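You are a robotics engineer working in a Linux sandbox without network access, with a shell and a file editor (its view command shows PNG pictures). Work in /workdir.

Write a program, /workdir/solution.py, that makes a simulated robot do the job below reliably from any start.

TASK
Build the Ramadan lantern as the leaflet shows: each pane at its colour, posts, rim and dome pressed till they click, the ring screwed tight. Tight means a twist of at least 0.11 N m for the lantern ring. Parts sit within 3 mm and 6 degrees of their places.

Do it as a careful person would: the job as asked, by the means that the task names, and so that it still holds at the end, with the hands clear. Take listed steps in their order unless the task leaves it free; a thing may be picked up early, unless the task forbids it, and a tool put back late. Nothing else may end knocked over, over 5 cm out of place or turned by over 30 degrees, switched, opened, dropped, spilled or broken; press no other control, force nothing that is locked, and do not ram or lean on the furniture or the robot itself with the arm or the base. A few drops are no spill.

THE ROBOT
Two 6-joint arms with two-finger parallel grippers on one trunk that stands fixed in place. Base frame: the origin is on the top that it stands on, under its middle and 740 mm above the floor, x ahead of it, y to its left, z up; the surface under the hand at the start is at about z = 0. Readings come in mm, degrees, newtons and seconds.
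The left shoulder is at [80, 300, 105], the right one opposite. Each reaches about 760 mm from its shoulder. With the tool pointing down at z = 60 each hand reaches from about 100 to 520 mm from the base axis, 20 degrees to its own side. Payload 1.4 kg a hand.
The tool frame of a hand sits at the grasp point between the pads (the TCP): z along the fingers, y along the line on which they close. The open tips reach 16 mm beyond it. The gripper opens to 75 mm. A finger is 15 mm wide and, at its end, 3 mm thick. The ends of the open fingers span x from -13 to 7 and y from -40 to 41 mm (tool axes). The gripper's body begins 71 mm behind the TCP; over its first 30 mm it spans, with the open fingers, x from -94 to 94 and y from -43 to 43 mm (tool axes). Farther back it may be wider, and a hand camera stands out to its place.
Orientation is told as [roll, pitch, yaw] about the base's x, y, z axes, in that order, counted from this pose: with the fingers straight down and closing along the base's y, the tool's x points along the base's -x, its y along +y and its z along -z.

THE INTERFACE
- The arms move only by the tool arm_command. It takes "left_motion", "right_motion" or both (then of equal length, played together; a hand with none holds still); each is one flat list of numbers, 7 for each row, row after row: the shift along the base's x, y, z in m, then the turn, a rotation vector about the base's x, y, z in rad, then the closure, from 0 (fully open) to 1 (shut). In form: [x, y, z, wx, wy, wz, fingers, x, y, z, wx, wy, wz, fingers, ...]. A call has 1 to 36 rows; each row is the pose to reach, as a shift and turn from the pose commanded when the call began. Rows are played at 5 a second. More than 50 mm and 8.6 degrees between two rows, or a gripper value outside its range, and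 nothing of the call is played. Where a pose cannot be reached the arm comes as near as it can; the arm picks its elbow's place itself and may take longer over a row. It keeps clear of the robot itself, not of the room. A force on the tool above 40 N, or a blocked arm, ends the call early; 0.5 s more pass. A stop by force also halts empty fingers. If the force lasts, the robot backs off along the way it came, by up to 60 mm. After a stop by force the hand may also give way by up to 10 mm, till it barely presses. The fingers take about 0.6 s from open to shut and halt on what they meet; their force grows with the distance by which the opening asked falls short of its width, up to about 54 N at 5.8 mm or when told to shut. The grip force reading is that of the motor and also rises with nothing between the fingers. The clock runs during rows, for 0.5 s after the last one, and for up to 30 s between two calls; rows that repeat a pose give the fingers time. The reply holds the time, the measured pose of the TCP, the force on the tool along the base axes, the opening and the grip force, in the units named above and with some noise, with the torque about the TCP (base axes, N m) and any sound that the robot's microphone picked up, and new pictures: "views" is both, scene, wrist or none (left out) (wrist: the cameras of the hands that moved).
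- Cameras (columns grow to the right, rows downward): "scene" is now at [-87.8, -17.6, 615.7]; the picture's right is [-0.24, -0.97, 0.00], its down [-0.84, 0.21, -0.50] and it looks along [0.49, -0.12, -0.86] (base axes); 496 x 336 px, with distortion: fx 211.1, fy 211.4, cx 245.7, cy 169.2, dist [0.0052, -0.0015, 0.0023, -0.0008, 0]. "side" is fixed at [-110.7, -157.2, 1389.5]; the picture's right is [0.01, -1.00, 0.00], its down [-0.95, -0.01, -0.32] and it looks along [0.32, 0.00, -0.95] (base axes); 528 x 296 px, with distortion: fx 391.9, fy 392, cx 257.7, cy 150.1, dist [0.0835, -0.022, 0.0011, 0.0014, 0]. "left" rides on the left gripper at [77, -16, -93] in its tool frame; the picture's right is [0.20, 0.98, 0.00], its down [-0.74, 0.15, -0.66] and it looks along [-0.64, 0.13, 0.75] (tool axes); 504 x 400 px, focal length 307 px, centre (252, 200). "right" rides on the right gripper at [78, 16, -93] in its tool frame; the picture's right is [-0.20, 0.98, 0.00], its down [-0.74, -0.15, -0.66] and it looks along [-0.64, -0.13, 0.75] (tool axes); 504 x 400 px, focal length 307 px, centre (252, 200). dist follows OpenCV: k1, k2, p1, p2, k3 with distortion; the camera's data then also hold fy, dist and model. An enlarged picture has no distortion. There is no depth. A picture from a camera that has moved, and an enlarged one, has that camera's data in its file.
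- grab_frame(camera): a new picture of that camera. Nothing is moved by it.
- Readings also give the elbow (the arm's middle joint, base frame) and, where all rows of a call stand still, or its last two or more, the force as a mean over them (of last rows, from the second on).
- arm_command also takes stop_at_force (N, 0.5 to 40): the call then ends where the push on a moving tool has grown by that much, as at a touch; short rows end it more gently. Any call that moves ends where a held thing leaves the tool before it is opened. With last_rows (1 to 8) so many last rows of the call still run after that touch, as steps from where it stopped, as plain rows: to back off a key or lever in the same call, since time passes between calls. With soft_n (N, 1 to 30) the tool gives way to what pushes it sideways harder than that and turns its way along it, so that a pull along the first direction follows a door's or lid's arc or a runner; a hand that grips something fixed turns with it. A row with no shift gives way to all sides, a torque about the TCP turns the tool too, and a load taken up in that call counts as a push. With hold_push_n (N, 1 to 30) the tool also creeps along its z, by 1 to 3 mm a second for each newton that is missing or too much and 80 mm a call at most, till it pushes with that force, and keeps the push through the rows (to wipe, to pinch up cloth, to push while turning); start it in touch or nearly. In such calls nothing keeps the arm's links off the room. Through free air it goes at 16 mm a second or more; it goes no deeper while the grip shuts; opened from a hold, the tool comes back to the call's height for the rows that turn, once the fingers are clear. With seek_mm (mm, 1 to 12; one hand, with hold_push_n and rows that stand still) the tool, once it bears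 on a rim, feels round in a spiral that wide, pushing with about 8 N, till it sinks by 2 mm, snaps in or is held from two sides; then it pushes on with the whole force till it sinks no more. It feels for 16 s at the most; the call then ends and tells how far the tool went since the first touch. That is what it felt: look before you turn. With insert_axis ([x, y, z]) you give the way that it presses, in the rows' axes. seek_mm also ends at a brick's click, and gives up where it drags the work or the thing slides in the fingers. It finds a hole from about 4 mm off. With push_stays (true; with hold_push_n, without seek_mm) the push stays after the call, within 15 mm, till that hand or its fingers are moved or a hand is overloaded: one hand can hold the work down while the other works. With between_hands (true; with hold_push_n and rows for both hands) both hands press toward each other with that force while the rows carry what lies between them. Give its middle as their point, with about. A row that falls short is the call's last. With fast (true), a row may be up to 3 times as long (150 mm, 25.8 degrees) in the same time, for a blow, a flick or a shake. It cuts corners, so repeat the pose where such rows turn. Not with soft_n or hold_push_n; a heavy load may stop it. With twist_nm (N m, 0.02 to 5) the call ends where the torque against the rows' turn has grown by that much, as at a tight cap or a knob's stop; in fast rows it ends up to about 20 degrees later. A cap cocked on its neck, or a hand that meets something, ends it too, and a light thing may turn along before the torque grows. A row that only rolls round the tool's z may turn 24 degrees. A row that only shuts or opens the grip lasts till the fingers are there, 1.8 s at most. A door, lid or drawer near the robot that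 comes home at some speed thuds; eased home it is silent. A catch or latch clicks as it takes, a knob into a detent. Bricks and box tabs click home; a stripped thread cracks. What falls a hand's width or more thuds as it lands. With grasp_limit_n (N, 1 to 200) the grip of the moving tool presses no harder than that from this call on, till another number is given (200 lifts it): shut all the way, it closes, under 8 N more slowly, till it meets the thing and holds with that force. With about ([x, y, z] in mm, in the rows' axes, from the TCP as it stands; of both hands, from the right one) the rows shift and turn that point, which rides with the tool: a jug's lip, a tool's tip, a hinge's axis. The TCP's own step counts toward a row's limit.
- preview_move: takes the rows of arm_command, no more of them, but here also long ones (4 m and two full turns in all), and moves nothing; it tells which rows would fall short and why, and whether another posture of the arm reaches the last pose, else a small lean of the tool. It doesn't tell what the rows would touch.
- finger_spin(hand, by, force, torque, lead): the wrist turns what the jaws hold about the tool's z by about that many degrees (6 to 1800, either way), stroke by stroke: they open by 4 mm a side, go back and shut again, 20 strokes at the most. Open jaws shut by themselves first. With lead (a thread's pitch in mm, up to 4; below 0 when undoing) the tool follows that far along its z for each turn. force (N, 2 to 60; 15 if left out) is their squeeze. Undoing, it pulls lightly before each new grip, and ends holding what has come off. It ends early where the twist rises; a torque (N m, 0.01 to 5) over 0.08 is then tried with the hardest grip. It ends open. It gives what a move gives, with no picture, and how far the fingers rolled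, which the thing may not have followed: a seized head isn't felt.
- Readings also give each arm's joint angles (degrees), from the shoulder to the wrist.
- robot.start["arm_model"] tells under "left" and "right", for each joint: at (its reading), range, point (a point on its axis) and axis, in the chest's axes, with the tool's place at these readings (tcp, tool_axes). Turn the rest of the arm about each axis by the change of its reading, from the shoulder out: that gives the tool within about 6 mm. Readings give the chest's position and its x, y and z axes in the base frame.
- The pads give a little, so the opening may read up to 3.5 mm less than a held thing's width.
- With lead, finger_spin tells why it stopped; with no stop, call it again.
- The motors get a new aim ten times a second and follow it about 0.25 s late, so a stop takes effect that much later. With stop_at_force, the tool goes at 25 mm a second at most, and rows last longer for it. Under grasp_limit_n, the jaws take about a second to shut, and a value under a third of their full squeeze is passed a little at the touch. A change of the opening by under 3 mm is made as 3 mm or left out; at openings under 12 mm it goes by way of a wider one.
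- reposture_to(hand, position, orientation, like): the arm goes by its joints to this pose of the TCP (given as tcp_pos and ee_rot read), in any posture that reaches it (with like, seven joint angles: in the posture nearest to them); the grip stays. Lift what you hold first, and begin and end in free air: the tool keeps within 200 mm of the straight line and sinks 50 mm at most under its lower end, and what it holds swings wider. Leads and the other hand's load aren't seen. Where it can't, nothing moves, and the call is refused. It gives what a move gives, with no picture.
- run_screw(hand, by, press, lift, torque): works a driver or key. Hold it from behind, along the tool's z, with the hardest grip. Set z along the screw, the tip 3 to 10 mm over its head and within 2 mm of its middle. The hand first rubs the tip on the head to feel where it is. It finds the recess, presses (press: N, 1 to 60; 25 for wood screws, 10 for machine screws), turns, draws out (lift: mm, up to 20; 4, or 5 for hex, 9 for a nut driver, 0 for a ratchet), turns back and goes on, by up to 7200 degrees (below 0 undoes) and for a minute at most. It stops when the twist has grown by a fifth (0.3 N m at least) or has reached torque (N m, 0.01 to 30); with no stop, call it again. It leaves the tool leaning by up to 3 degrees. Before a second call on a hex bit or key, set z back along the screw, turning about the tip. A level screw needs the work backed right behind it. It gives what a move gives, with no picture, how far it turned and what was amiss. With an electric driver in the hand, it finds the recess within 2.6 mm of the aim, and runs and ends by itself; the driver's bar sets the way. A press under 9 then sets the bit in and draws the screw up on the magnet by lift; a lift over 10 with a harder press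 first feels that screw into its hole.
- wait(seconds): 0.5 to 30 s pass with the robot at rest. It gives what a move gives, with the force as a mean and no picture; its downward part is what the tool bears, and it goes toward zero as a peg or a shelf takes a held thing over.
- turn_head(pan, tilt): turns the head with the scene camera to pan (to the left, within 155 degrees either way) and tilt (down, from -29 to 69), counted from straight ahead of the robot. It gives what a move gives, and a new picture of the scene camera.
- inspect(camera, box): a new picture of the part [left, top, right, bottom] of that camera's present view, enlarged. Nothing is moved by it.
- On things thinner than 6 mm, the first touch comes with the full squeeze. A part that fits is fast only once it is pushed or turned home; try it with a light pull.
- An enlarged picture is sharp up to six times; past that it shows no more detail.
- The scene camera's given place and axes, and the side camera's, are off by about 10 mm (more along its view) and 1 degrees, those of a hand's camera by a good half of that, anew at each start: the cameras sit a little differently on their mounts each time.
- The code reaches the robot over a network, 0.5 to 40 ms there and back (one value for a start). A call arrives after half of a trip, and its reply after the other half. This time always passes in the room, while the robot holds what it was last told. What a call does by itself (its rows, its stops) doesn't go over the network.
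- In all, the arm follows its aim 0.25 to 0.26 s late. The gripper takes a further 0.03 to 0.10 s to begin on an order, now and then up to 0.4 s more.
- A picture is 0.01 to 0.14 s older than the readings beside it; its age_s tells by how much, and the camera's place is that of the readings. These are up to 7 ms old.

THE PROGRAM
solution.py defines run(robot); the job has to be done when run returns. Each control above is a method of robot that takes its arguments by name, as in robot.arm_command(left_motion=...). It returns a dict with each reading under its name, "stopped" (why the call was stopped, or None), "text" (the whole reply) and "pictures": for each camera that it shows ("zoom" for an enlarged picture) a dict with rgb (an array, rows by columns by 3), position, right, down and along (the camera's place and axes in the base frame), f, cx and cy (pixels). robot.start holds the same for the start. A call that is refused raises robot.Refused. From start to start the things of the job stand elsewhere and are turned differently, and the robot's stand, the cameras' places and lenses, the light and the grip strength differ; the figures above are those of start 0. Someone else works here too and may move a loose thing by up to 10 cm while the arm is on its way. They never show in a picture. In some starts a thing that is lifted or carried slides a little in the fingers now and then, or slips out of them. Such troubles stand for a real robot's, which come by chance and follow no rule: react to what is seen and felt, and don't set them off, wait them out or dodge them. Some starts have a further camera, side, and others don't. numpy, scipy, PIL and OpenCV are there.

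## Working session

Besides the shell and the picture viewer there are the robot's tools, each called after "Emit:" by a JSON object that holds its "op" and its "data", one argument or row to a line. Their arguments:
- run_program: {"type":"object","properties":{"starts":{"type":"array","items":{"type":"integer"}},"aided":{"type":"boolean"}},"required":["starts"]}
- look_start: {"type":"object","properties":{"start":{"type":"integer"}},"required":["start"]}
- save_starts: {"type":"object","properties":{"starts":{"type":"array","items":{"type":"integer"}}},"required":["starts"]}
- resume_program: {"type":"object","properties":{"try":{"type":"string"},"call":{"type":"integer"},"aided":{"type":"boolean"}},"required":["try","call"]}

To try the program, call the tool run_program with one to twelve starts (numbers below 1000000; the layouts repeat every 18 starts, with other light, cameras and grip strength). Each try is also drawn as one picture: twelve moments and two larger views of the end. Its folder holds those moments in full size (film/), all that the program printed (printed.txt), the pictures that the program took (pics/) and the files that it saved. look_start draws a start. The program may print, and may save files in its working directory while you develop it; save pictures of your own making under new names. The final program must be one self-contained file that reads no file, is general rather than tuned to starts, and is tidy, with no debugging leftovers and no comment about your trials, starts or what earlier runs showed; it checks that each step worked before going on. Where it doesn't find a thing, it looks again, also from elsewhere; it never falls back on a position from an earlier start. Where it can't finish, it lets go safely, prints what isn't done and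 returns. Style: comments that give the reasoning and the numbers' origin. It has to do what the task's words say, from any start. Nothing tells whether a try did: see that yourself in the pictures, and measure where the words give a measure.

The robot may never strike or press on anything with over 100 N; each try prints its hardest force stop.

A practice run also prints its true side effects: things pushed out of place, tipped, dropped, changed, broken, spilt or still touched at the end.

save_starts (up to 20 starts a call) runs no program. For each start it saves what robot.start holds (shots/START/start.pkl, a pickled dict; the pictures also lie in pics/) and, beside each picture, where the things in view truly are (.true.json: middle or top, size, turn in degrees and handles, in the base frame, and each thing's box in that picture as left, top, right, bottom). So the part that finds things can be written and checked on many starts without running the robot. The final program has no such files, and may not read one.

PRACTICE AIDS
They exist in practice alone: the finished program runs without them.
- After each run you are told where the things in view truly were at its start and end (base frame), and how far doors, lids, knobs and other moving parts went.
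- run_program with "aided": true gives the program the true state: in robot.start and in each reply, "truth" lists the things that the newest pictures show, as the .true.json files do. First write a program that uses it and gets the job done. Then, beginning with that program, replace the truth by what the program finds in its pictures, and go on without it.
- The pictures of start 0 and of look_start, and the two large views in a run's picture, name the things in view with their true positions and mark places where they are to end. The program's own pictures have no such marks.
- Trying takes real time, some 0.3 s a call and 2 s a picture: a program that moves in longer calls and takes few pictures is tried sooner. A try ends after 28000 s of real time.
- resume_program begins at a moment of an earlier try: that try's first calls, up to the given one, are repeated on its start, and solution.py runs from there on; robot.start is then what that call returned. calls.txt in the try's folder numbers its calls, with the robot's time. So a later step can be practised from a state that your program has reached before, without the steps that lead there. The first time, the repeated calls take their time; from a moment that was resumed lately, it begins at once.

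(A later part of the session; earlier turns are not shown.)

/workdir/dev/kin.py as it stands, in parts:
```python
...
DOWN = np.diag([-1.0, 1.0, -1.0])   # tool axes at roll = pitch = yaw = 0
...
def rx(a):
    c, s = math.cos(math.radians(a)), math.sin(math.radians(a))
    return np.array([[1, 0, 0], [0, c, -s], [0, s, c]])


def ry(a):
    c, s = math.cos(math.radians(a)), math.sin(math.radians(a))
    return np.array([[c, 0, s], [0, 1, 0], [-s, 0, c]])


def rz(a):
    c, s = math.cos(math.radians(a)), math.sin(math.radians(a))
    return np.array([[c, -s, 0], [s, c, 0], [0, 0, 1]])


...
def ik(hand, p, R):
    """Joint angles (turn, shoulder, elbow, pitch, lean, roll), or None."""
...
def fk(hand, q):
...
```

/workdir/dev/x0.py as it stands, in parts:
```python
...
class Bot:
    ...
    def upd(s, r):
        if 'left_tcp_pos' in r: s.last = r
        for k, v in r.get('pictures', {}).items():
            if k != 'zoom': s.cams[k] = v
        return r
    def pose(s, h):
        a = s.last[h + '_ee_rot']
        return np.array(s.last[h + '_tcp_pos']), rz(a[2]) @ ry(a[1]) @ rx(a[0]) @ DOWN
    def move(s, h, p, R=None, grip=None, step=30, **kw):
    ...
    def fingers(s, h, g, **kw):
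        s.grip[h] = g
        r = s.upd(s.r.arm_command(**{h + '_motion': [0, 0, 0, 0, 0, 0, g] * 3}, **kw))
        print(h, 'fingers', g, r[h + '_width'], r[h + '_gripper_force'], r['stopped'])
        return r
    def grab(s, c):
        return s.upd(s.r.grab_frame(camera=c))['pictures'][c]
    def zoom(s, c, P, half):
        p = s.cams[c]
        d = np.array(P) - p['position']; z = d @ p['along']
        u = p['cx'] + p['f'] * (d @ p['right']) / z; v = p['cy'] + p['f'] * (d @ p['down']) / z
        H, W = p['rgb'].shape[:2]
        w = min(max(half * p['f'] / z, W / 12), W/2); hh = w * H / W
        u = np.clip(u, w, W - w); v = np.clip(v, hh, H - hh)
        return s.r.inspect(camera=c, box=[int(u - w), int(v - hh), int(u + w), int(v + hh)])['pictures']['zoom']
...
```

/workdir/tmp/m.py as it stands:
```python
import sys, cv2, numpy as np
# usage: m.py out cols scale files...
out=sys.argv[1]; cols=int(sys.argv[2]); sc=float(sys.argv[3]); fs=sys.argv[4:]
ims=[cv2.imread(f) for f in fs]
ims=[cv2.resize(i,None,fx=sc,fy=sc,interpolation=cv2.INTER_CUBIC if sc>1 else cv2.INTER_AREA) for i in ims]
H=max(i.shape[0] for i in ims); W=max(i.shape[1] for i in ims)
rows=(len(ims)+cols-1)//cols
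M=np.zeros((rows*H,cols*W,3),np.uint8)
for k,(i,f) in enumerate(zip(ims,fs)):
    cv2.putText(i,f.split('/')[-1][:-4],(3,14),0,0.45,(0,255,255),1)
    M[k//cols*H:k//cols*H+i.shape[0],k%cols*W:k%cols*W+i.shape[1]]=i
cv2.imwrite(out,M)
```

View /workdir/tmp/a.png

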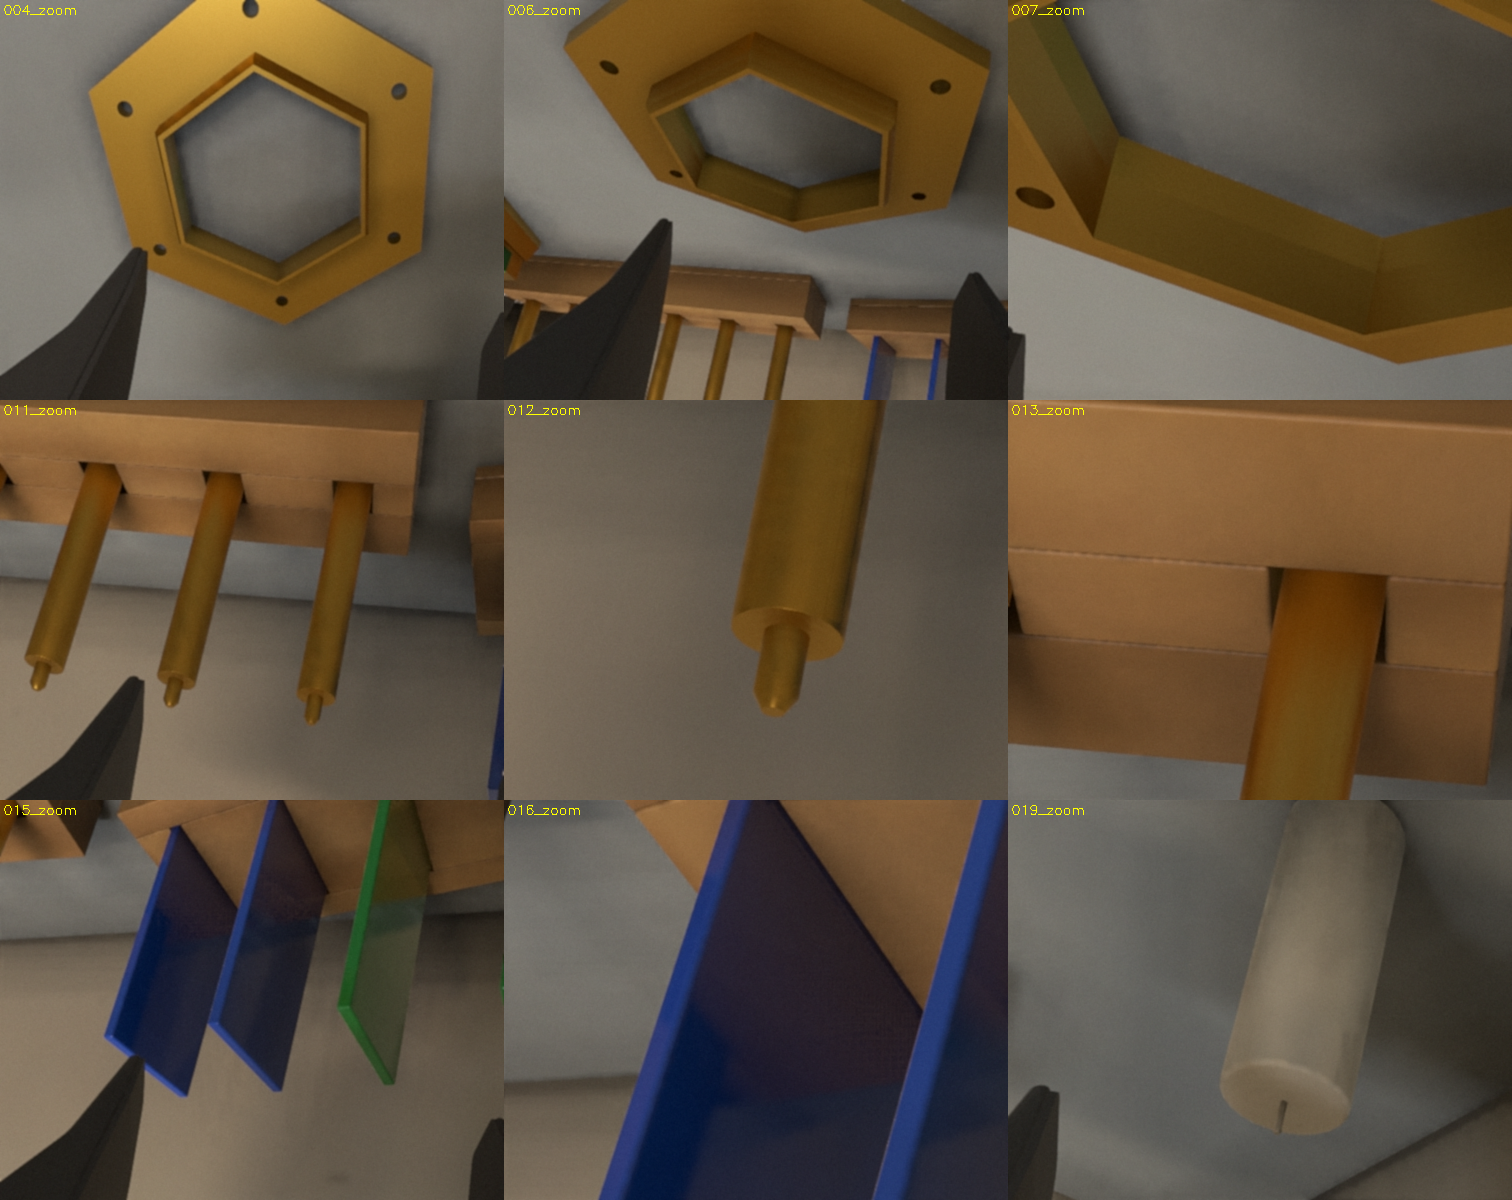

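View /workdir/tmp/b.png

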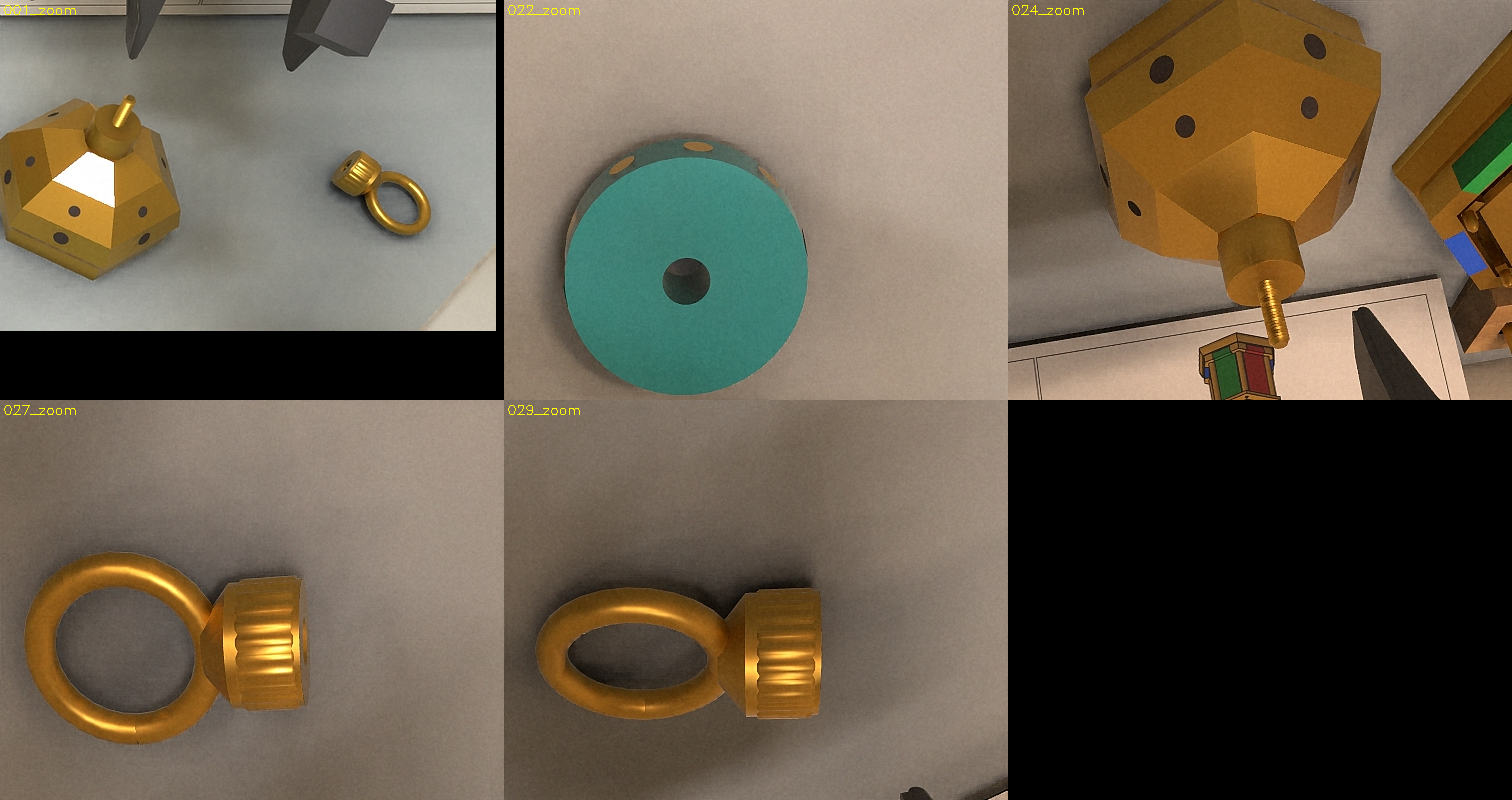

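```bash
cd /workdir; cat > dev/t4.py <<'E'

def jac(h,q):
    p0,R0=fk(h,q); J=np.zeros((6,6))
    for i in range(6):
        d=np.zeros(6); d[i]=1e-3
        p,R=fk(h,q+d); J[:3,i]=(p-p0)/1000/np.radians(1e-3); J[3:,i]=Rot.from_matrix(R@R0.T).as_rotvec()/np.radians(1e-3)
    return J
def run(robot):
    np.set_printoptions(precision=2,suppress=True,linewidth=190)
    b = Bot(robot); h='right'
    cmd=[]
    def start(p,o):
        b.upd(robot.reposture_to(hand=h, position=p, orientation=o))
        cmd[:]=[np.array(p,float), rz(o[2])@ry(o[1])@rx(o[0])@DOWN]
    def go(dp,n=1,**kw):
        rows=[]
        for i in range(1,n+1): rows+=list(np.array(dp)*i/n/1000)+[0,0,0,1]
        rows+=rows[-7:]*2
        r=b.upd(robot.arm_command(right_motion=[float(x) for x in rows],**kw))
        cmd[0]=cmd[0]+dp
        qm=ik(h,*b.pose(h)); qc=ik(h,*cmd)
        W=np.r_[r['right_contact_force'],r['right_ft_torque']]
        print('cmd',cmd[0],'dp',b.pose(h)[0]-cmd[0],'dq',qm-qc,'W',W,'tau',jac(h,qm).T@W,r['stopped'])
        return r
    start([190,-60,100],[0,0,60])
    go([0,0,-75],4)
    for k in range(10):
        r=go([0,0,-5])
        if r['stopped']: print(r['text']); break
    r=go([0,0,60],3)
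    start([190,-20,100],[0,-45,60])
    go([0,0,-75],4)
    for k in range(10):
        r=go([0,0,-8])
        if r['stopped']: print(r['text']); break
    r=go([0,0,90],3)
    start([160,-110,100],[0,0,60])
    go([0,0,-76],4)
    go([85,0,0],4)
    for k in range(5): go([5,0,0])
    go([-40,0,0],4)
    go([0,0,80],4)
    start([335,-230,100],[0,-20,20]) if 0 else None
    print(b.grab('scene').keys())
E
cat dev/kin.py dev/x0.py dev/t4.py > solution.py
```

```text
(no output)
```

Emit:
{"op": "run_program", "data": {
  "starts": [9],
  "aided": true
}}

```text
start 9: the program ran to its end; ended at 38 s after 30 calls; force stops 1, the hardest at 46 N; side effects: none; picture: runs/007_start9/film.png
truly, at the start (base frame, mm): lantern base middle [333.0, -150.0, 19.0], turned -89.0 degrees; lantern candle middle [452.0, 387.0, 29.0], turned 102.0 degrees; red pane middle [448.0, 324.0, 56.0], turned 6.0 degrees; green pane middle [456.0, 244.0, 56.0], turned 6.0 degrees; blue pane middle [464.0, 164.0, 56.0], turned 6.0 degrees; red pane middle [452.0, 284.0, 56.0], turned 6.0 degrees; green pane middle [460.0, 204.0, 56.0], turned 6.0 degrees; blue pane middle [467.0, 125.0, 56.0], turned 6.0 degrees; lantern crown middle [361.0, -423.0, 6.0], turned 61.0 degrees; lantern post middle [453.0, 40.0, 54.0], turned -90.0 degrees; lantern post middle [453.0, 0.0, 54.0], turned -90.0 degrees; lantern post middle [453.0, -40.0, 54.0], turned -90.0 degrees; lantern post middle [453.0, -80.0, 54.0], turned -90.0 degrees; lantern post middle [453.0, -120.0, 54.0], turned -90.0 degrees; lantern post middle [453.0, -160.0, 54.0], turned -90.0 degrees; lantern rim middle [288.0, 43.0, 8.0], turned -90.0 degrees
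truly, at the end (base frame, mm): lantern base middle [333.0, -150.0, 19.0], turned -89.0 degrees; lantern candle middle [452.0, 387.0, 29.0], turned 102.0 degrees; red pane middle [448.0, 324.0, 56.0], turned 6.0 degrees; green pane middle [456.0, 244.0, 56.0], turned 6.0 degrees; blue pane middle [464.0, 164.0, 56.0], turned 6.0 degrees; red pane middle [452.0, 284.0, 56.0], turned 6.0 degrees; green pane middle [460.0, 204.0, 56.0], turned 6.0 degrees; blue pane middle [467.0, 125.0, 56.0], turned 6.0 degrees; lantern crown middle [361.0, -423.0, 6.0], turned 61.0 degrees; lantern post middle [453.0, 40.0, 54.0], turned -90.0 degrees; lantern post middle [453.0, 0.0, 54.0], turned -90.0 degrees; lantern post middle [453.0, -40.0, 54.0], turned -90.0 degrees; lantern post middle [453.0, -80.0, 54.0], turned -90.0 degrees; lantern post middle [453.0, -120.0, 54.0], turned -90.0 degrees; lantern post middle [453.0, -160.0, 54.0], turned -90.0 degrees; lantern rim middle [288.0, 43.0, 8.0], turned -90.0 degrees
43.8]
right_tcp_pos: [187.8, -19.8, 26.2]
right_ee_rot: [0.6, -45.8, 59.9]
right_contact_force: [-0.4, -0.2, 2.5]
right_ft_torque: [-0.02, 0.04, 0.03]
right_width: 0.0
right_gripper_force: 0.3
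right_joint angles: [67.2, -14.5, 0.0, 150.7, -1.8, 94.6, 5.1]
right_elbow: [42.0, -342.0, 360.8]
right joints allow a turn about the tool's z of: [120.0, -130.0]
chest position: [0.1, 0.2, 104.9]
chest axes: [[1.0, 0.0, 0.0], [0.0, 1.0, 0.0], [0.0, 0.0, 1.0]]
head pan, tilt: [0.4, 48.2]
stops so far: 1, the hardest at 46 N
stopped in row 2 (right hand): the force on the tool passed its limit at 46 N (the readings are from after the stop); the commanded pose is now the measured one
cmd [190. -20.  91.] dp [-0.7  1.2 16.8] dq [-0.07 -0.86 -3.25  3.86  0.57  0.21] W [ 0.5  -0.1  -1.2   0.04  0.    0.  ] tau [-0.15  0.31  0.4   0.11 -0.06  0.01] None
cmd [ 160. -110.   24.] dp [ 1.3 -0.1  3.3] dq [-0.08 -0.39 -0.46  0.65 -0.31 -0.02] W [ 0.6  -0.1   0.9  -0.03  0.02 -0.01] tau [-0.13 -0.16 -0.2   0.03 -0.09  0.02] None
cmd [ 245. -110.   24.] dp [-1.5  0.3 -0.4] dq [ 0.51 -0.68  0.85 -0.78 -0.49 -0.51] W [-1.8  -0.9  -0.4   0.05 -0.01 -0.03] tau [ 0.15  0.21  0.67  0.39  0.15 -0.08] None
cmd [ 250. -110.   24.] dp [-0.8  0.8 -0.9] dq [ 0.47 -0.38  0.63 -0.77 -0.5  -0.47] W [-1.1  -0.9  -0.3  -0.02 -0.02 -0.01] tau [ 0.03  0.19  0.54  0.33  0.01 -0.03] None
cmd [ 255. -110.   24.] dp [-0.5  1.   0.5] dq [ 0.44 -0.43  0.35 -0.44 -0.49 -0.54] W [-1.9  -0.5  -1.4   0.   -0.06 -0.04] tau [ 0.23  0.45  0.79  0.3   0.15 -0.1 ] None
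cmd [ 260. -110.   24.] dp [-3.8  0.2  0.7] dq [ 0.66 -0.71  0.72 -0.17 -0.27 -0.66] W [-2.4  -1.8   0.5   0.04 -0.02 -0.01] tau [ 0.09  0.07  0.86  0.69  0.09 -0.06] None
cmd [ 265. -110.   24.] dp [-7.4 -1.2  1.4] dq [ 0.53 -0.86  0.84  0.56  0.48 -0.63] W [-3.6  -0.5  -0.7   0.02 -0.07 -0.06] tau [ 0.52  0.34  1.03  0.59  0.34 -0.19] None
cmd [ 270. -110.   24.] dp [-11.9  -1.2   1.4] dq [ 0.8  -0.91  1.02  1.08  1.03 -0.9 ] W [-4.5  -0.3  -1.1   0.   -0.07  0.02] tau [ 0.81  0.5   1.29  0.71  0.46 -0.14] None
cmd [ 230. -110.   24.] dp [-1.4  0.  -1.3] dq [-0.39  0.95 -0.64  0.81  1.11  0.59] W [1.4  0.4  0.3  0.02 0.05 0.07] tau [-0.13 -0.15 -0.45 -0.26 -0.09  0.12] None
cmd [ 230. -110.  104.] dp [-0.8 -0.4 -6.7] dq [-0.5   0.72  0.85 -0.75  1.07  0.7 ] W [-0.2   0.4  -0.9   0.06  0.07  0.  ] tau [ 0.11  0.21  0.14 -0.08  0.17 -0.01] None
dict_keys(['position', 'right', 'down', 'along', 'f', 'cx', 'cy', 'fy', 'dist', 'model', 'age_s', 'rgb'])
```

```bash
cd /workdir; grep "^cmd\|stopped" runs/007_start9/printed.txt | head -24
```

```text
cmd [190. -60.  25.] dp [-1.1  0.   5.6] dq [-0.1  -1.03 -0.16  0.68  0.38 -0.4 ] W [-0.5   0.1   0.7  -0.01  0.07  0.02] tau [ 0.15 -0.12 -0.04  0.11  0.14 -0.  ] None
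cmd [190. -60.  20.] dp [-1.   1.   5.4] dq [-0.01 -0.76 -0.44  0.78  0.39 -0.39] W [ 0.   -0.5   1.3   0.    0.01  0.02] tau [-0.04 -0.29 -0.1   0.17 -0.03  0.03] None
cmd [190. -60.  15.] dp [-0.9  1.2  5. ] dq [-0.01 -0.7  -0.42  0.71  0.39 -0.39] W [ 0.2   0.    1.7  -0.03  0.04 -0.03] tau [-0.08 -0.39 -0.31  0.09 -0.   -0.02] None
cmd [190. -60.  10.] dp [-0.5  1.5  6.6] dq [-0.06 -0.86 -0.63  0.98  0.38 -0.44] W [ 0.7   0.1   3.3   0.02 -0.04 -0.02] tau [-0.18 -0.91 -0.8  -0.   -0.11  0.  ] None
cmd [190. -60.   5.] dp [-0.7  1.8 11.3] dq [ 0.01 -1.29 -1.26  2.03  0.38 -0.41] W [ 0.1   0.4   7.    0.05  0.01 -0.03] tau [-0.   -1.85 -1.49  0.16  0.07 -0.04] None
cmd [190. -60.   0.] dp [-0.6  1.6 15.9] dq [-0.02 -1.79 -1.77  3.05  0.38 -0.38] W [ 0.2   1.8  12.3   0.04  0.02  0.01] tau [ 0.19 -3.3  -2.91  0.09  0.18 -0.03] None
cmd [190. -60.  -5.] dp [-0.7  1.7 20.6] dq [ 0.   -2.28 -2.33  4.1   0.38 -0.4 ] W [ 0.8   1.1  15.4   0.05  0.01 -0.03] tau [-0.08 -4.07 -3.4   0.28  0.04 -0.03] None
cmd [190. -60. -10.] dp [-0.8  1.7 25.2] dq [ 0.   -2.81 -2.82  5.12  0.38 -0.5 ] W [ 1.    1.1  19.7   0.06  0.   -0.05] tau [-0.15 -5.19 -4.25  0.42  0.02 -0.04] None
cmd [190. -60. -15.] dp [-0.9  1.7 29.9] dq [ 0.02 -3.54 -3.12  5.94  0.38 -0.52] W [ 0.    1.9  22.    0.02 -0.06  0.  ] tau [ 0.25 -5.78 -4.77  0.45  0.16 -0.05] None
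cmd [190. -60. -20.] dp [-1.5  0.7 34.1] dq [ 0.04 -4.01 -3.53  7.13  0.39 -0.44] W [ 0.5   1.1  25.3   0.06 -0.03 -0.02] tau [ 0.   -6.57 -5.21  0.71  0.08 -0.03] None
cmd [190. -60. -25.] dp [-1.9  0.2 38.4] dq [ 0.06 -4.59 -3.88  8.15  0.39 -0.46] W [-0.6   0.8  28.    0.05 -0.02  0.02] tau [ 0.27 -7.15 -5.4   1.04  0.23 -0.03] None
cmd [190. -60.  35.] dp [-1.6 -2.2 -6.4] dq [-0.18  0.67  0.86 -0.74  0.32 -0.32] W [ 0.4  -0.3   0.1   0.03  0.01 -0.03] tau [-0.16 -0.04 -0.02  0.   -0.06 -0.01] None
cmd [190. -20.  25.] dp [0.2 0.8 3.7] dq [-0.02 -0.56 -0.4   0.65  0.13  0.18] W [ 0.    0.4   1.6  -0.07  0.04 -0.03] tau [ 0.02 -0.41 -0.61 -0.22  0.   -0.03] None
cmd [190. -20.  17.] dp [0.5 0.8 9.1] dq [-0.04 -1.61 -1.    2.1   0.05  0.14] W [-3.4  -5.7  11.8  -0.14  0.07  0.01] tau [ 0.22 -2.74 -1.8  -0.18  0.03  0.01] None
cmd [190. -20.   9.] dp [ 0.3  0.2 15.1] dq [-0.07 -3.07 -1.5   3.85  0.09  0.11] W [ -8.2  -12.5   21.5   -0.21   0.08   0.  ] tau [ 0.67 -4.8  -2.38  0.14  0.17 -0.01] None
cmd [190. -20.   1.] dp [-2.2  0.2 25.2] dq [ 0.2  -5.45 -2.55  7.16  0.31 -0.14] W [-0.4  -0.2   2.5  -0.02  0.04  0.03] tau [ 0.12 -0.66 -0.74 -0.25  0.07 -0.01] stopped in row 2 (right hand): the force on the tool passed its limit at 46 N (the readings are from after the stop); the commanded pose is now the measured one
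stopped in row 2 (right hand): the force on the tool passed its limit at 46 N (the readings are from after the stop); the commanded pose is now the measured one
cmd [190. -20.  91.] dp [-0.7  1.2 16.8] dq [-0.07 -0.86 -3.25  3.86  0.57  0.21] W [ 0.5  -0.1  -1.2   0.04  0.    0.  ] tau [-0.15  0.31  0.4   0.11 -0.06  0.01] None
cmd [ 160. -110.   24.] dp [ 1.3 -0.1  3.3] dq [-0.08 -0.39 -0.46  0.65 -0.31 -0.02] W [ 0.6  -0.1   0.9  -0.03  0.02 -0.01] tau [-0.13 -0.16 -0.2   0.03 -0.09  0.02] None
cmd [ 245. -110.   24.] dp [-1.5  0.3 -0.4] dq [ 0.51 -0.68  0.85 -0.78 -0.49 -0.51] W [-1.8  -0.9  -0.4   0.05 -0.01 -0.03] tau [ 0.15  0.21  0.67  0.39  0.15 -0.08] None
cmd [ 250. -110.   24.] dp [-0.8  0.8 -0.9] dq [ 0.47 -0.38  0.63 -0.77 -0.5  -0.47] W [-1.1  -0.9  -0.3  -0.02 -0.02 -0.01] tau [ 0.03  0.19  0.54  0.33  0.01 -0.03] None
cmd [ 255. -110.   24.] dp [-0.5  1.   0.5] dq [ 0.44 -0.43  0.35 -0.44 -0.49 -0.54] W [-1.9  -0.5  -1.4   0.   -0.06 -0.04] tau [ 0.23  0.45  0.79  0.3   0.15 -0.1 ] None
cmd [ 260. -110.   24.] dp [-3.8  0.2  0.7] dq [ 0.66 -0.71  0.72 -0.17 -0.27 -0.66] W [-2.4  -1.8   0.5   0.04 -0.02 -0.01] tau [ 0.09  0.07  0.86  0.69  0.09 -0.06] None
cmd [ 265. -110.   24.] dp [-7.4 -1.2  1.4] dq [ 0.53 -0.86  0.84  0.56  0.48 -0.63] W [-3.6  -0.5  -0.7   0.02 -0.07 -0.06] tau [ 0.52  0.34  1.03  0.59  0.34 -0.19] None
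```

```bash
cd /workdir; cat > tmp/ba.py <<'E'
import sys; sys.path.insert(0,'dev')
from kin import *
import json, cv2
from scipy.optimize import least_squares
np.set_printoptions(precision=2,suppress=True,linewidth=170)
def cam(f):
    p=json.load(open(f+'.json')); return np.array(p['position']),np.array([p['right'],p['down'],p['along']]).T,p['f'],p['cx'],p['cy']
D='runs/003_start0/pics/'
# picked in the montage (offsets removed). base frame: corner k at angle 60k; base yaw -88
# 025: corner at -88 (k=0) ; 026: k=1 ; 027: k=2; 028: k=3; 029: k=4 ; 030: k=5
def corner(R,k,z): a=math.radians(60*k); return np.array([R*math.cos(a),R*math.sin(a),z])
def side(k,ap,s,z): # side k between corner k and k+1
    a=math.radians(60*k+30); return np.array([ap*math.cos(a)-s*math.sin(a),ap*math.sin(a)+s*math.cos(a),z])
names=['h0','h1','R1','ain','aout','mw','Rp','Ri','Ro','sl','si','so','zb','Rc','Rc2','zc2','zc3']
x0=[18,30,72,54,62,15,56,52,61,22,46.5,51,28,14,12,27,18]
def pts(x):
    v=dict(zip(names,x)); L=[]
    g=lambda f,u,w,P: L.append((f,u,w,P))
    h1=v['h1']
    g('025',184,217,corner(v['R1'],0,h1)); g('026',742-504,261,corner(v['R1'],1,h1)); g('027',1313-1008,251,corner(v['R1'],2,h1)); g('028',361,195,corner(v['R1'],3,h1))
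    g('029',826-504,101,corner(v['R1'],4,h1)); g('030',1210-1008,122,corner(v['R1'],5,h1))
    g('029',810-504,48,corner(77,4,v['h0'])); g('030',1209-1008,69,corner(77,5,v['h0'])); g('025',170,128,corner(77,0,v['h0'])); g('028',352,101,corner(77,3,v['h0']))
    g('022',220,24,corner(77,5,0)); g('022',328,20,corner(77,4,0))
    g('025',290,244,corner(v['Rp'],0,38)); g('026',783-504,225,corner(v['Rp'],1,38));g('027',1275-1008,222,corner(v['Rp'],2,38));g('028',252,237,corner(v['Rp'],3,38));g('029',754-504,270,corner(v['Rp'],4,38));g('030',1293-1008,273,corner(v['Rp'],5,38))
    g('025',325,208,corner(v['Ri'],0,h1)); g('026',797-504,167,corner(v['Ri'],1,h1));g('027',1247-1008,163,corner(v['Ri'],2,h1));g('028',197,207,corner(v['Ri'],3,h1));g('029',716-504,286,corner(v['Ri'],4,h1));g('030',1323-1008,285,corner(v['Ri'],5,h1))
    g('025',266,213,corner(v['Ro'],0,h1));g('028',271,201,corner(v['Ro'],3,h1));g('029',765-504,204,corner(v['Ro'],4,h1));g('030',1274-1008,213,corner(v['Ro'],5,h1))
    m=v['mw']
    g('025',293,127,side(5,v['ain'],m,h1));g('025',226,99,side(5,v['aout'],m,h1));g('025',325,289,side(0,v['ain'],-m,h1));g('025',276,320,side(0,v['aout'],-m,h1))
    g('026',714-504,156,side(0,v['ain'],m,h1));g('026',667-504,183,side(0,v['aout'],m,h1));g('026',861-504,212,side(1,v['ain'],-m,h1));g('026',865-504,256,side(1,v['aout'],-m,h1))
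    g('027',1190-1008,215,side(1,v['ain'],m,h1));g('027',1189-1008,260,side(1,v['aout'],m,h1))
    g('028',213,288,side(2,v['ain'],m,h1));g('028',266,312,side(2,v['aout'],m,h1));g('028',239,116,side(3,v['ain'],-m,h1));g('028',310,78,side(3,v['aout'],-m,h1))
    g('029',825-504,305,side(3,v['ain'],m,h1));g('029',901-504,258,side(3,v['aout'],m,h1));g('029',642-504,206,side(4,v['ain'],-m,h1));g('029',645-504,115,side(4,v['aout'],-m,h1))
    g('030',1392-1008,194,side(4,v['ain'],m,h1));g('030',1384-1008,105,side(4,v['aout'],m,h1));g('030',1220-1008,320,side(5,v['ain'],-m,h1));g('030',1148-1008,286,side(5,v['aout'],-m,h1))
    s=v['sl'];zb=v['zb']
    g('029',673-504,276,side(4,v['si'],-s,zb));g('029',674-504,226,side(4,v['so'],-s,zb));g('030',1365-1008,268,side(4,v['si'],s,zb));g('030',1361-1008,218,side(4,v['so'],s,zb))
    g('026',833-504,173,side(1,v['si'],-s,zb));g('026',835-504,200,side(1,v['so'],-s,zb));g('027',1216-1008,173,side(1,v['si'],s,zb));g('027',1215-1008,201,side(1,v['so'],s,zb))
    g('026',767-504,149,side(0,v['si'],s,zb));g('026',743-504,165,side(0,v['so'],s,zb));g('028',183,242,side(2,v['si'],s,zb));g('028',214,257,side(2,v['so'],s,zb))
    g('025',350,241,side(0,v['si'],-s,zb));g('025',323,259,side(0,v['so'],-s,zb))
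    for k,(u,w) in enumerate([(1151,235),(1219,326),(1341,319),(1404,218),(1340,120),(1210,130)]): g('024',u-1008,w,corner(v['Rc'],k,h1))
    g('024',1224-1008,303,corner(v['Rc2'],1,v['zc2']));g('024',1332-1008,296,corner(v['Rc2'],2,v['zc2']));g('024',1166-1008,222,corner(v['Rc2'],0,v['zc2']));g('024',1387-1008,204,corner(v['Rc2'],3,v['zc2']))
    g('024',1221-1008,259,corner(v['Rc2'],1,v['zc3']));g('024',1326-1008,253,corner(v['Rc2'],2,v['zc3']))
    return L
C={f:cam(D+f+('_right' if f=='022' else '_zoom')) for f in ['022','024','025','026','027','028','029','030']}
def res(x):
    R=Rot.from_rotvec(x[3:6]).as_matrix()@rz(-88); t=np.array([305,-109,0])+x[:3]; r=[]
    for f,u,w,P in pts(x[6:]):
        o,Rc,F,cx,cy=C[f]; d=Rc.T@(R@P+t-o); r+=[cx+F*d[0]/d[2]-u,cy+F*d[1]/d[2]-w]
    return np.array(r)
s=least_squares(res,[0]*6+x0,loss='soft_l1')
print(s.x[:3],np.degrees(s.x[3:6]),{k:round(float(v),2) for k,v in zip(names,s.x[6:])},np.sqrt(np.mean(s.fun**2)),np.abs(s.fun).max())
E
python3 tmp/ba.py
```

```text
[ 14.38   3.35 -20.75] [ 0.1  -0.19  0.87] {'h0': 14.38, 'h1': 29.64, 'R1': 74.55, 'ain': 56.18, 'aout': 64.78, 'mw': 19.0, 'Rp': 59.31, 'Ri': 54.74, 'Ro': 63.75, 'sl': 22.56, 'si': 48.87, 'so': 53.83, 'zb': 29.55, 'Rc': 15.91, 'Rc2': 14.18, 'zc2': 26.25, 'zc3': 14.82} 4.695182706351977 38.28836138186716
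```

```bash
cd /workdir; cat >> tmp/ba.py <<'E'
for (f,u,w,P),r in zip(pts(s.x[6:]),s.fun.reshape(-1,2)):
    if np.abs(r).max()>3: print(f,u,w,P,r)
E
python3 tmp/ba.py; python3 - <<'E'
import cv2
a=cv2.imread('/workdir/runs/003_start0/pics/022_right.png')[0:220,160:400]
b=cv2.imread('/workdir/runs/002_start0/pics/010_zoom.png')[40:331,120:420]
a=cv2.resize(a,None,fx=3.4,fy=3.4,interpolation=cv2.INTER_CUBIC); b=cv2.resize(b,(771,748),interpolation=cv2.INTER_CUBIC)
import numpy as np
cv2.imwrite('/workdir/tmp/a.png',np.clip(np.hstack([a,b])*1.5,0,255))
E
```

```text
[ 14.38   3.35 -20.75] [ 0.1  -0.19  0.87] {'h0': 14.38, 'h1': 29.64, 'R1': 74.55, 'ain': 56.18, 'aout': 64.78, 'mw': 19.0, 'Rp': 59.31, 'Ri': 54.74, 'Ro': 63.75, 'sl': 22.56, 'si': 48.87, 'so': 53.83, 'zb': 29.55, 'Rc': 15.91, 'Rc2': 14.18, 'zc2': 26.25, 'zc3': 14.82} 4.695182706351977 38.28836138186716
025 170 128 [77.    0.   14.38] [16.59 35.63]
028 352 101 [-77.     0.    14.38] [-7.87 38.29]
022 220 24 [ 38.5  -66.68   0.  ] [-0.21  6.94]
022 328 20 [-38.5  -66.68   0.  ] [4.1  0.85]
025 325 208 [54.74  0.   29.64] [10.4   0.45]
027 239 163 [-27.37  47.4   29.64] [3.94 0.12]
026 263 149 [31.04 43.97 29.55] [3.56 0.09]
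024 379 204 [-14.18   0.    26.25] [0.28 3.07][ WARN:0@0.071] global loadsave.cpp:1063 imwrite_ Unsupported depth image for selected encoder is fallbacked to CV_8U.
```

View /workdir/tmp/a.png

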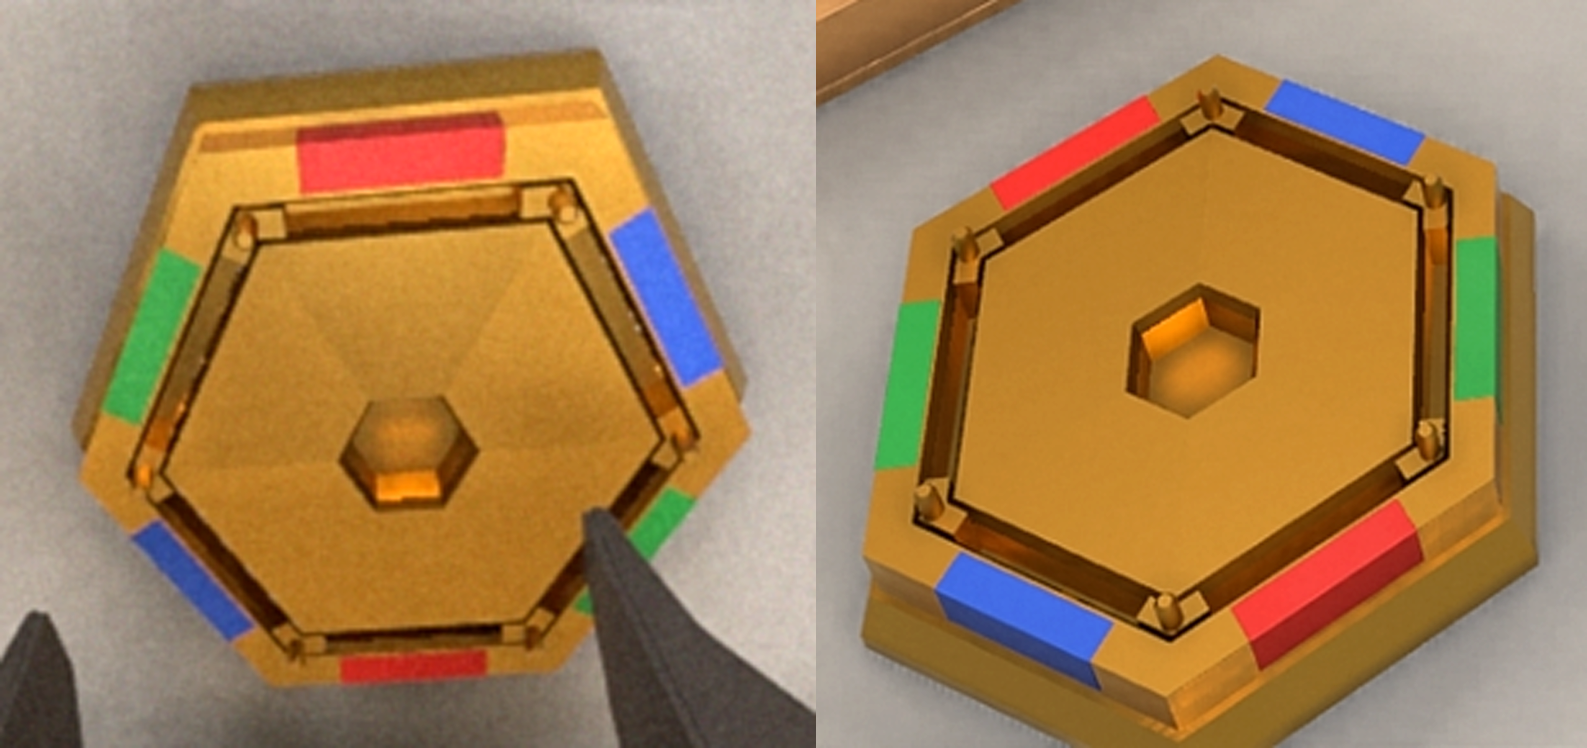

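```bash
cd /workdir; sed -i "s/corner(77,4,v\['h0'\])/corner(v['R0'],4,v['h0'])/; s/corner(77,5,v\['h0'\])/corner(v['R0'],5,v['h0'])/; s/corner(77,0,v\['h0'\])/corner(77,0,0)/; s/corner(77,3,v\['h0'\])/corner(77,3,0)/; s/'zc3'\]$/'zc3','R0']/; s/,27,18\]/,27,18,72]/; s/g('025',325,208/g('025',335,208/" tmp/ba.py; python3 tmp/ba.py
```

```text
[ 6.8   2.36 -7.04] [ 0.13 -0.27  0.88] {'h0': 16.3, 'h1': 30.04, 'R1': 69.49, 'ain': 52.36, 'aout': 60.37, 'mw': 17.7, 'Rp': 55.26, 'Ri': 51.0, 'Ro': 59.42, 'sl': 21.03, 'si': 45.54, 'so': 50.16, 'zb': 29.95, 'Rc': 14.83, 'Rc2': 13.22, 'zc2': 26.87, 'zc3': 16.18, 'R0': 71.64} 2.5295506684775986 19.3765458886229
025 170 128 [77.  0.  0.] [  0.23 -18.08]
028 352 101 [-77.   0.   0.] [ -3.18 -19.38]
022 220 24 [ 38.5  -66.68   0.  ] [-4.87 -1.32]
022 328 20 [-38.5  -66.68   0.  ] [ 8.19 -8.42]
027 239 163 [-25.5   44.16  30.04] [3.93 0.23]
026 263 149 [28.92 40.98 29.95] [3.68 0.15]
024 379 204 [-13.22   0.    26.87] [0.27 3.05]
```

```bash
cd /workdir; cat > dev/t5.py <<'E'

def run(robot):
    np.set_printoptions(precision=2,suppress=True,linewidth=190)
    b = Bot(robot); h='right'
    b.upd(robot.turn_head(pan=0,tilt=40))
    # tool x points along the line of sight's normal
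    b.move(h,[300,-250,200],ry(-30)@DOWN)
    R=rz(80)@ry(-80)@DOWN
    b.move(h,[200,-100,300],rz(60)@ry(-60)@DOWN)
    for roll in (45,135-180):
        R=rz(75)@ry(-88)@rz(roll)@DOWN
        b.move(h,[170,70,370],R,grip=0.6)
        b.grab('scene'); p,R=b.pose(h); print(p,R)
        b.zoom('scene',p-R[:,2]*120,190)
        b.zoom('scene',p-R[:,2]*25,60)
    b.grab('right')
    b.fingers(h,1); b.grab('right'); b.zoom('right',b.pose(h)[0],25); b.zoom('scene',p-R[:,2]*25,60)
    b.move(h,[200,-100,250],rz(60)@ry(-60)@DOWN)
    b.move(h,[200,-150,120],rz(45)@ry(-20)@DOWN)
    b.move(h,[245,-200,14],rz(40)@ry(-45)@DOWN)
    for k in range(12):
        r=b.move(h,b.pose(h)[0]+np.array([7.7,6.4,0])*0.8,rz(40)@ry(-45)@DOWN)
    b.move(h,b.pose(h)[0]+np.array([-30,-25,80]))
    b.grab('scene')
E
cat dev/kin.py dev/x0.py dev/t5.py > solution.py
```

```text
(no output)
```

Emit:
{"op": "run_program", "data": {
  "starts": [0],
  "aided": true
}}

```text
start 0: the program ran to its end; ended at 27 s after 33 calls; force stops 0; side effects: none; picture: runs/008_start0/film.png
truly, at the start (base frame, mm): lantern base middle [305.0, -109.0, 19.0], turned -88.0 degrees; lantern candle middle [269.0, 176.0, 29.0], turned -149.0 degrees; red pane middle [491.0, 302.0, 56.0], turned -7.0 degrees; green pane middle [481.0, 223.0, 56.0], turned -7.0 degrees; blue pane middle [472.0, 143.0, 56.0], turned -7.0 degrees; red pane middle [486.0, 262.0, 56.0], turned -7.0 degrees; green pane middle [477.0, 183.0, 56.0], turned -7.0 degrees; blue pane middle [467.0, 104.0, 56.0], turned -7.0 degrees; lantern crown middle [304.0, -291.0, 6.0], turned 144.0 degrees; lantern post middle [453.0, 40.0, 54.0], turned -90.0 degrees; lantern post middle [453.0, 0.0, 54.0], turned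 -90.0 degrees; lantern post middle [453.0, -40.0, 54.0], turned -90.0 degrees; lantern post middle [453.0, -80.0, 54.0], turned -90.0 degrees; lantern post middle [453.0, -120.0, 54.0], turned -90.0 degrees; lantern post middle [453.0, -160.0, 54.0], turned -90.0 degrees; lantern rim middle [195.0, 69.0, 8.0], turned 10.0 degrees
truly, at the end (base frame, mm): lantern base middle [305.0, -109.0, 19.0], turned -88.0 degrees; lantern candle middle [269.0, 176.0, 29.0], turned -149.0 degrees; red pane middle [491.0, 302.0, 56.0], turned -7.0 degrees; green pane middle [481.0, 223.0, 56.0], turned -7.0 degrees; blue pane middle [472.0, 143.0, 56.0], turned -7.0 degrees; red pane middle [486.0, 262.0, 56.0], turned -7.0 degrees; green pane middle [477.0, 183.0, 56.0], turned -7.0 degrees; blue pane middle [467.0, 104.0, 56.0], turned -7.0 degrees; lantern crown middle [304.0, -291.0, 6.0], turned 144.0 degrees; lantern post middle [453.0, 40.0, 54.0], turned -90.0 degrees; lantern post middle [453.0, 0.0, 54.0], turned -90.0 degrees; lantern post middle [453.0, -40.0, 54.0], turned -90.0 degrees; lantern post middle [453.0, -80.0, 54.0], turned -90.0 degrees; lantern post middle [453.0, -120.0, 54.0], turned -90.0 degrees; lantern post middle [453.0, -160.0, 54.0], turned -90.0 degrees; lantern rim middle [195.0, 69.0, 8.0], turned 10.0 degrees
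ody; short by 2.0 mm and 6.0 degrees)
right to [ 221.2 -165.8   80.5] err [-6.2 -5.1 -0.1] [-12.7  13.    2.3] F [1.1, 0.6, 1.3] w 0.0 None margin 23
   >> right hand out of reach, approached as far as the arm can: row 1 (row 1: the arm would meet the robot's body; short by 4.0 mm and 6.0 degrees)
right to [ 221.2 -165.8   80.4] err [-6.2 -5.1  0. ] [-12.7  13.    2.3] F [0.0, 1.0, -0.1] w 0.0 None margin 23
   >> right hand out of reach, approached as far as the arm can: row 1 (row 1: the arm would meet the robot's body; short by 2.0 mm and 6.0 degrees)
right to [ 221.2 -165.8   80.4] err [-6.2 -5.2  0. ] [-12.7  13.    2.3] F [0.2, -0.7, 0.2] w 0.0 None margin 23
   >> right hand out of reach, approached as far as the arm can: row 1 (row 1: the arm would meet the robot's body; short by 3.0 mm and 6.0 degrees)
right to [ 221.2 -165.9   80.4] err [-6.2 -5.1 -0.1] [-12.7  13.    2.3] F [-0.6, 0.9, 0.3] w 0.0 None margin 23
   >> right hand out of reach, approached as far as the arm can: row 1 (row 1: the arm would meet the robot's body; short by 3.0 mm and 6.0 degrees)
right to [ 221.2 -165.9   80.3] err [-6.3 -5.1  0. ] [-12.7  13.    2.3] F [-1.0, 1.1, 0.5] w 0.0 None margin 23
   >> right hand out of reach, approached as far as the arm can: row 1 (row 1: the arm would meet the robot's body; short by 3.0 mm and 6.0 degrees)
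right to [ 221.1 -165.9   80.3] err [-6.2 -5.1  0. ] [-12.7  13.    2.3] F [-0.4, 2.2, 0.8] w 0.0 None margin 23
   >> right hand out of reach, approached as far as the arm can: row 1 (row 1: the arm would meet the robot's body; short by 3.0 mm and 6.0 degrees)
right to [ 221.1 -165.9   80.3] err [-6.2 -5.2 -0.1] [-12.7  13.    2.3] F [-0.4, 1.5, 0.3] w 0.0 None margin 23
   >> right hand out of reach, approached as far as the arm can: row 1 (row 1: the arm would meet the robot's body; short by 3.0 mm and 6.0 degrees)
right to [ 221.1 -166.    80.2] err [-6.2 -5.1  0. ] [-12.7  13.    2.3] F [0.3, 1.2, 0.3] w 0.0 None margin 23
   >> right hand out of reach, approached as far as the arm can: row 1 (row 1: the arm would meet the robot's body; short by 2.0 mm and 6.0 degrees)
right to [ 221.1 -166.    80.2] err [-6.2 -5.1  0. ] [-12.7  13.    2.3] F [0.2, 1.0, 0.4] w 0.0 None margin 23
   >> right hand out of reach, approached as far as the arm can: row 1 (row 1: the arm would meet the robot's body; short by 2.0 mm and 6.0 degrees)
right to [ 184.9 -196.1  160.2] err [-0.1 -0.1 -5.1] [0.1 0.1 0.3] F [0.1, 0.1, -1.3] w 0.0 None margin 19
```

```bash
cd /workdir; head -30 runs/008_start0/printed.txt | cut -c1-220; python3 tmp/m.py tmp/a.png 3 1 $(ls runs/008_start0/pics/*.png | grep -v "000_\|scene")
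```

```text
right to [ 300. -250.  200.] err [-0.1  1.  -0.2] [ 0.5  0.7 -0. ] F [0.1, 0.2, -0.1] w 75.0 None margin 23
right to [ 200. -100.  300.] err [-0.8 -2.  -5. ] [-0.6  0.4 -0.9] F [1.4, -1.2, 0.8] w 75.0 None margin 36
right to [170.  70. 370.] err [ 1.  -1.8  2.9] [-0.1 -0.5  0.5] F [0.9, -0.6, -0.4] w 29.4 None margin 61
[171.   68.2 372.9] [[ 0.68 -0.69  0.25]
 [-0.2   0.15  0.97]
 [-0.7  -0.71 -0.03]]
right to [170.  70. 370.] err [-1.3  2.4  4.5] [ 0.6 -0.8 -0.9] F [-0.8, -0.5, 1.9] w 29.4 None margin 61
[168.7  72.4 374.5] [[-0.68 -0.68  0.27]
 [ 0.18  0.21  0.96]
 [-0.71  0.7  -0.02]]
right fingers 1 0.0 41.4 None
right to [ 200. -100.  250.] err [0.7 4.3 3.3] [1.2 0.2 0.7] F [-0.2, 1.4, 0.4] w 0.0 None margin 43
right to [ 200. -150.  120.] err [ 2.6  0.6 -1. ] [-0.1 -0.3  0.6] F [-1.0, 0.3, 0.3] w 0.0 None margin 28
right to [ 245. -200.   14.] err [-30.2  29.8  66.7] [-12.6  13.    2.5] F [-0.6, 2.2, 0.8] w 0.0 None margin 9
   >> right hand out of reach, approached as far as the arm can: row 2 (row 2: the arm would meet the robot's body; short by 8.0 mm and 2.0 degrees)
right to [ 221.  -165.1   80.7] err [-5.9 -5.6  0. ] [-12.7  13.    2.3] F [0.8, 1.1, 0.2] w 0.0 None margin 23
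   >> right hand out of reach, approached as far as the arm can: row 1 (row 1: the arm would meet the robot's body; short by 2.0 mm and 6.0 degrees)
right to [ 221.3 -165.6   80.7] err [-6.2 -5.1 -0.1] [-12.7  13.    2.3] F [-0.8, 1.4, 1.8] w 0.0 None margin 23
   >> right hand out of reach, approached as far as the arm can: row 1 (row 1: the arm would meet the robot's body; short by 3.0 mm and 6.0 degrees)
right to [ 221.3 -165.6   80.6] err [-6.3 -5.3 -0.1] [-12.7  13.    2.3] F [0.2, 0.4, 0.0] w 0.0 None margin 23
   >> right hand out of reach, approached as far as the arm can: row 1 (row 1: the arm would meet the robot's body; short by 2.0 mm and 6.0 degrees)
right to [ 221.2 -165.8   80.5] err [-6.2 -5.1 -0.1] [-12.7  13.    2.3] F [1.1, 0.6, 1.3] w 0.0 None margin 23
   >> right hand out of reach, approached as far as the arm can: row 1 (row 1: the arm would meet the robot's body; short by 4.0 mm and 6.0 degrees)
right to [ 221.2 -165.8   80.4] err [-6.2 -5.1  0. ] [-12.7  13.    2.3] F [0.0, 1.0, -0.1] w 0.0 None margin 23
   >> right hand out of reach, approached as far as the arm can: row 1 (row 1: the arm would meet the robot's body; short by 2.0 mm and 6.0 degrees)
right to [ 221.2 -165.8   80.4] err [-6.2 -5.2  0. ] [-12.7  13.    2.3] F [0.2, -0.7, 0.2] w 0.0 None margin 23
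   >> right hand out of reach, approached as far as the arm can: row 1 (row 1: the arm would meet the robot's body; short by 3.0 mm and 6.0 degrees)
right to [ 221.2 -165.9   80.4] err [-6.2 -5.1 -0.1] [-12.7  13.    2.3] F [-0.6, 0.9, 0.3] w 0.0 None margin 23
   >> right hand out of reach, approached as far as the arm can: row 1 (row 1: the arm would meet the robot's body; short by 3.0 mm and 6.0 degrees)
right to [ 221.2 -165.9   80.3] err [-6.3 -5.1  0. ] [-12.7  13.    2.3] F [-1.0, 1.1, 0.5] w 0.0 None margin 23
```

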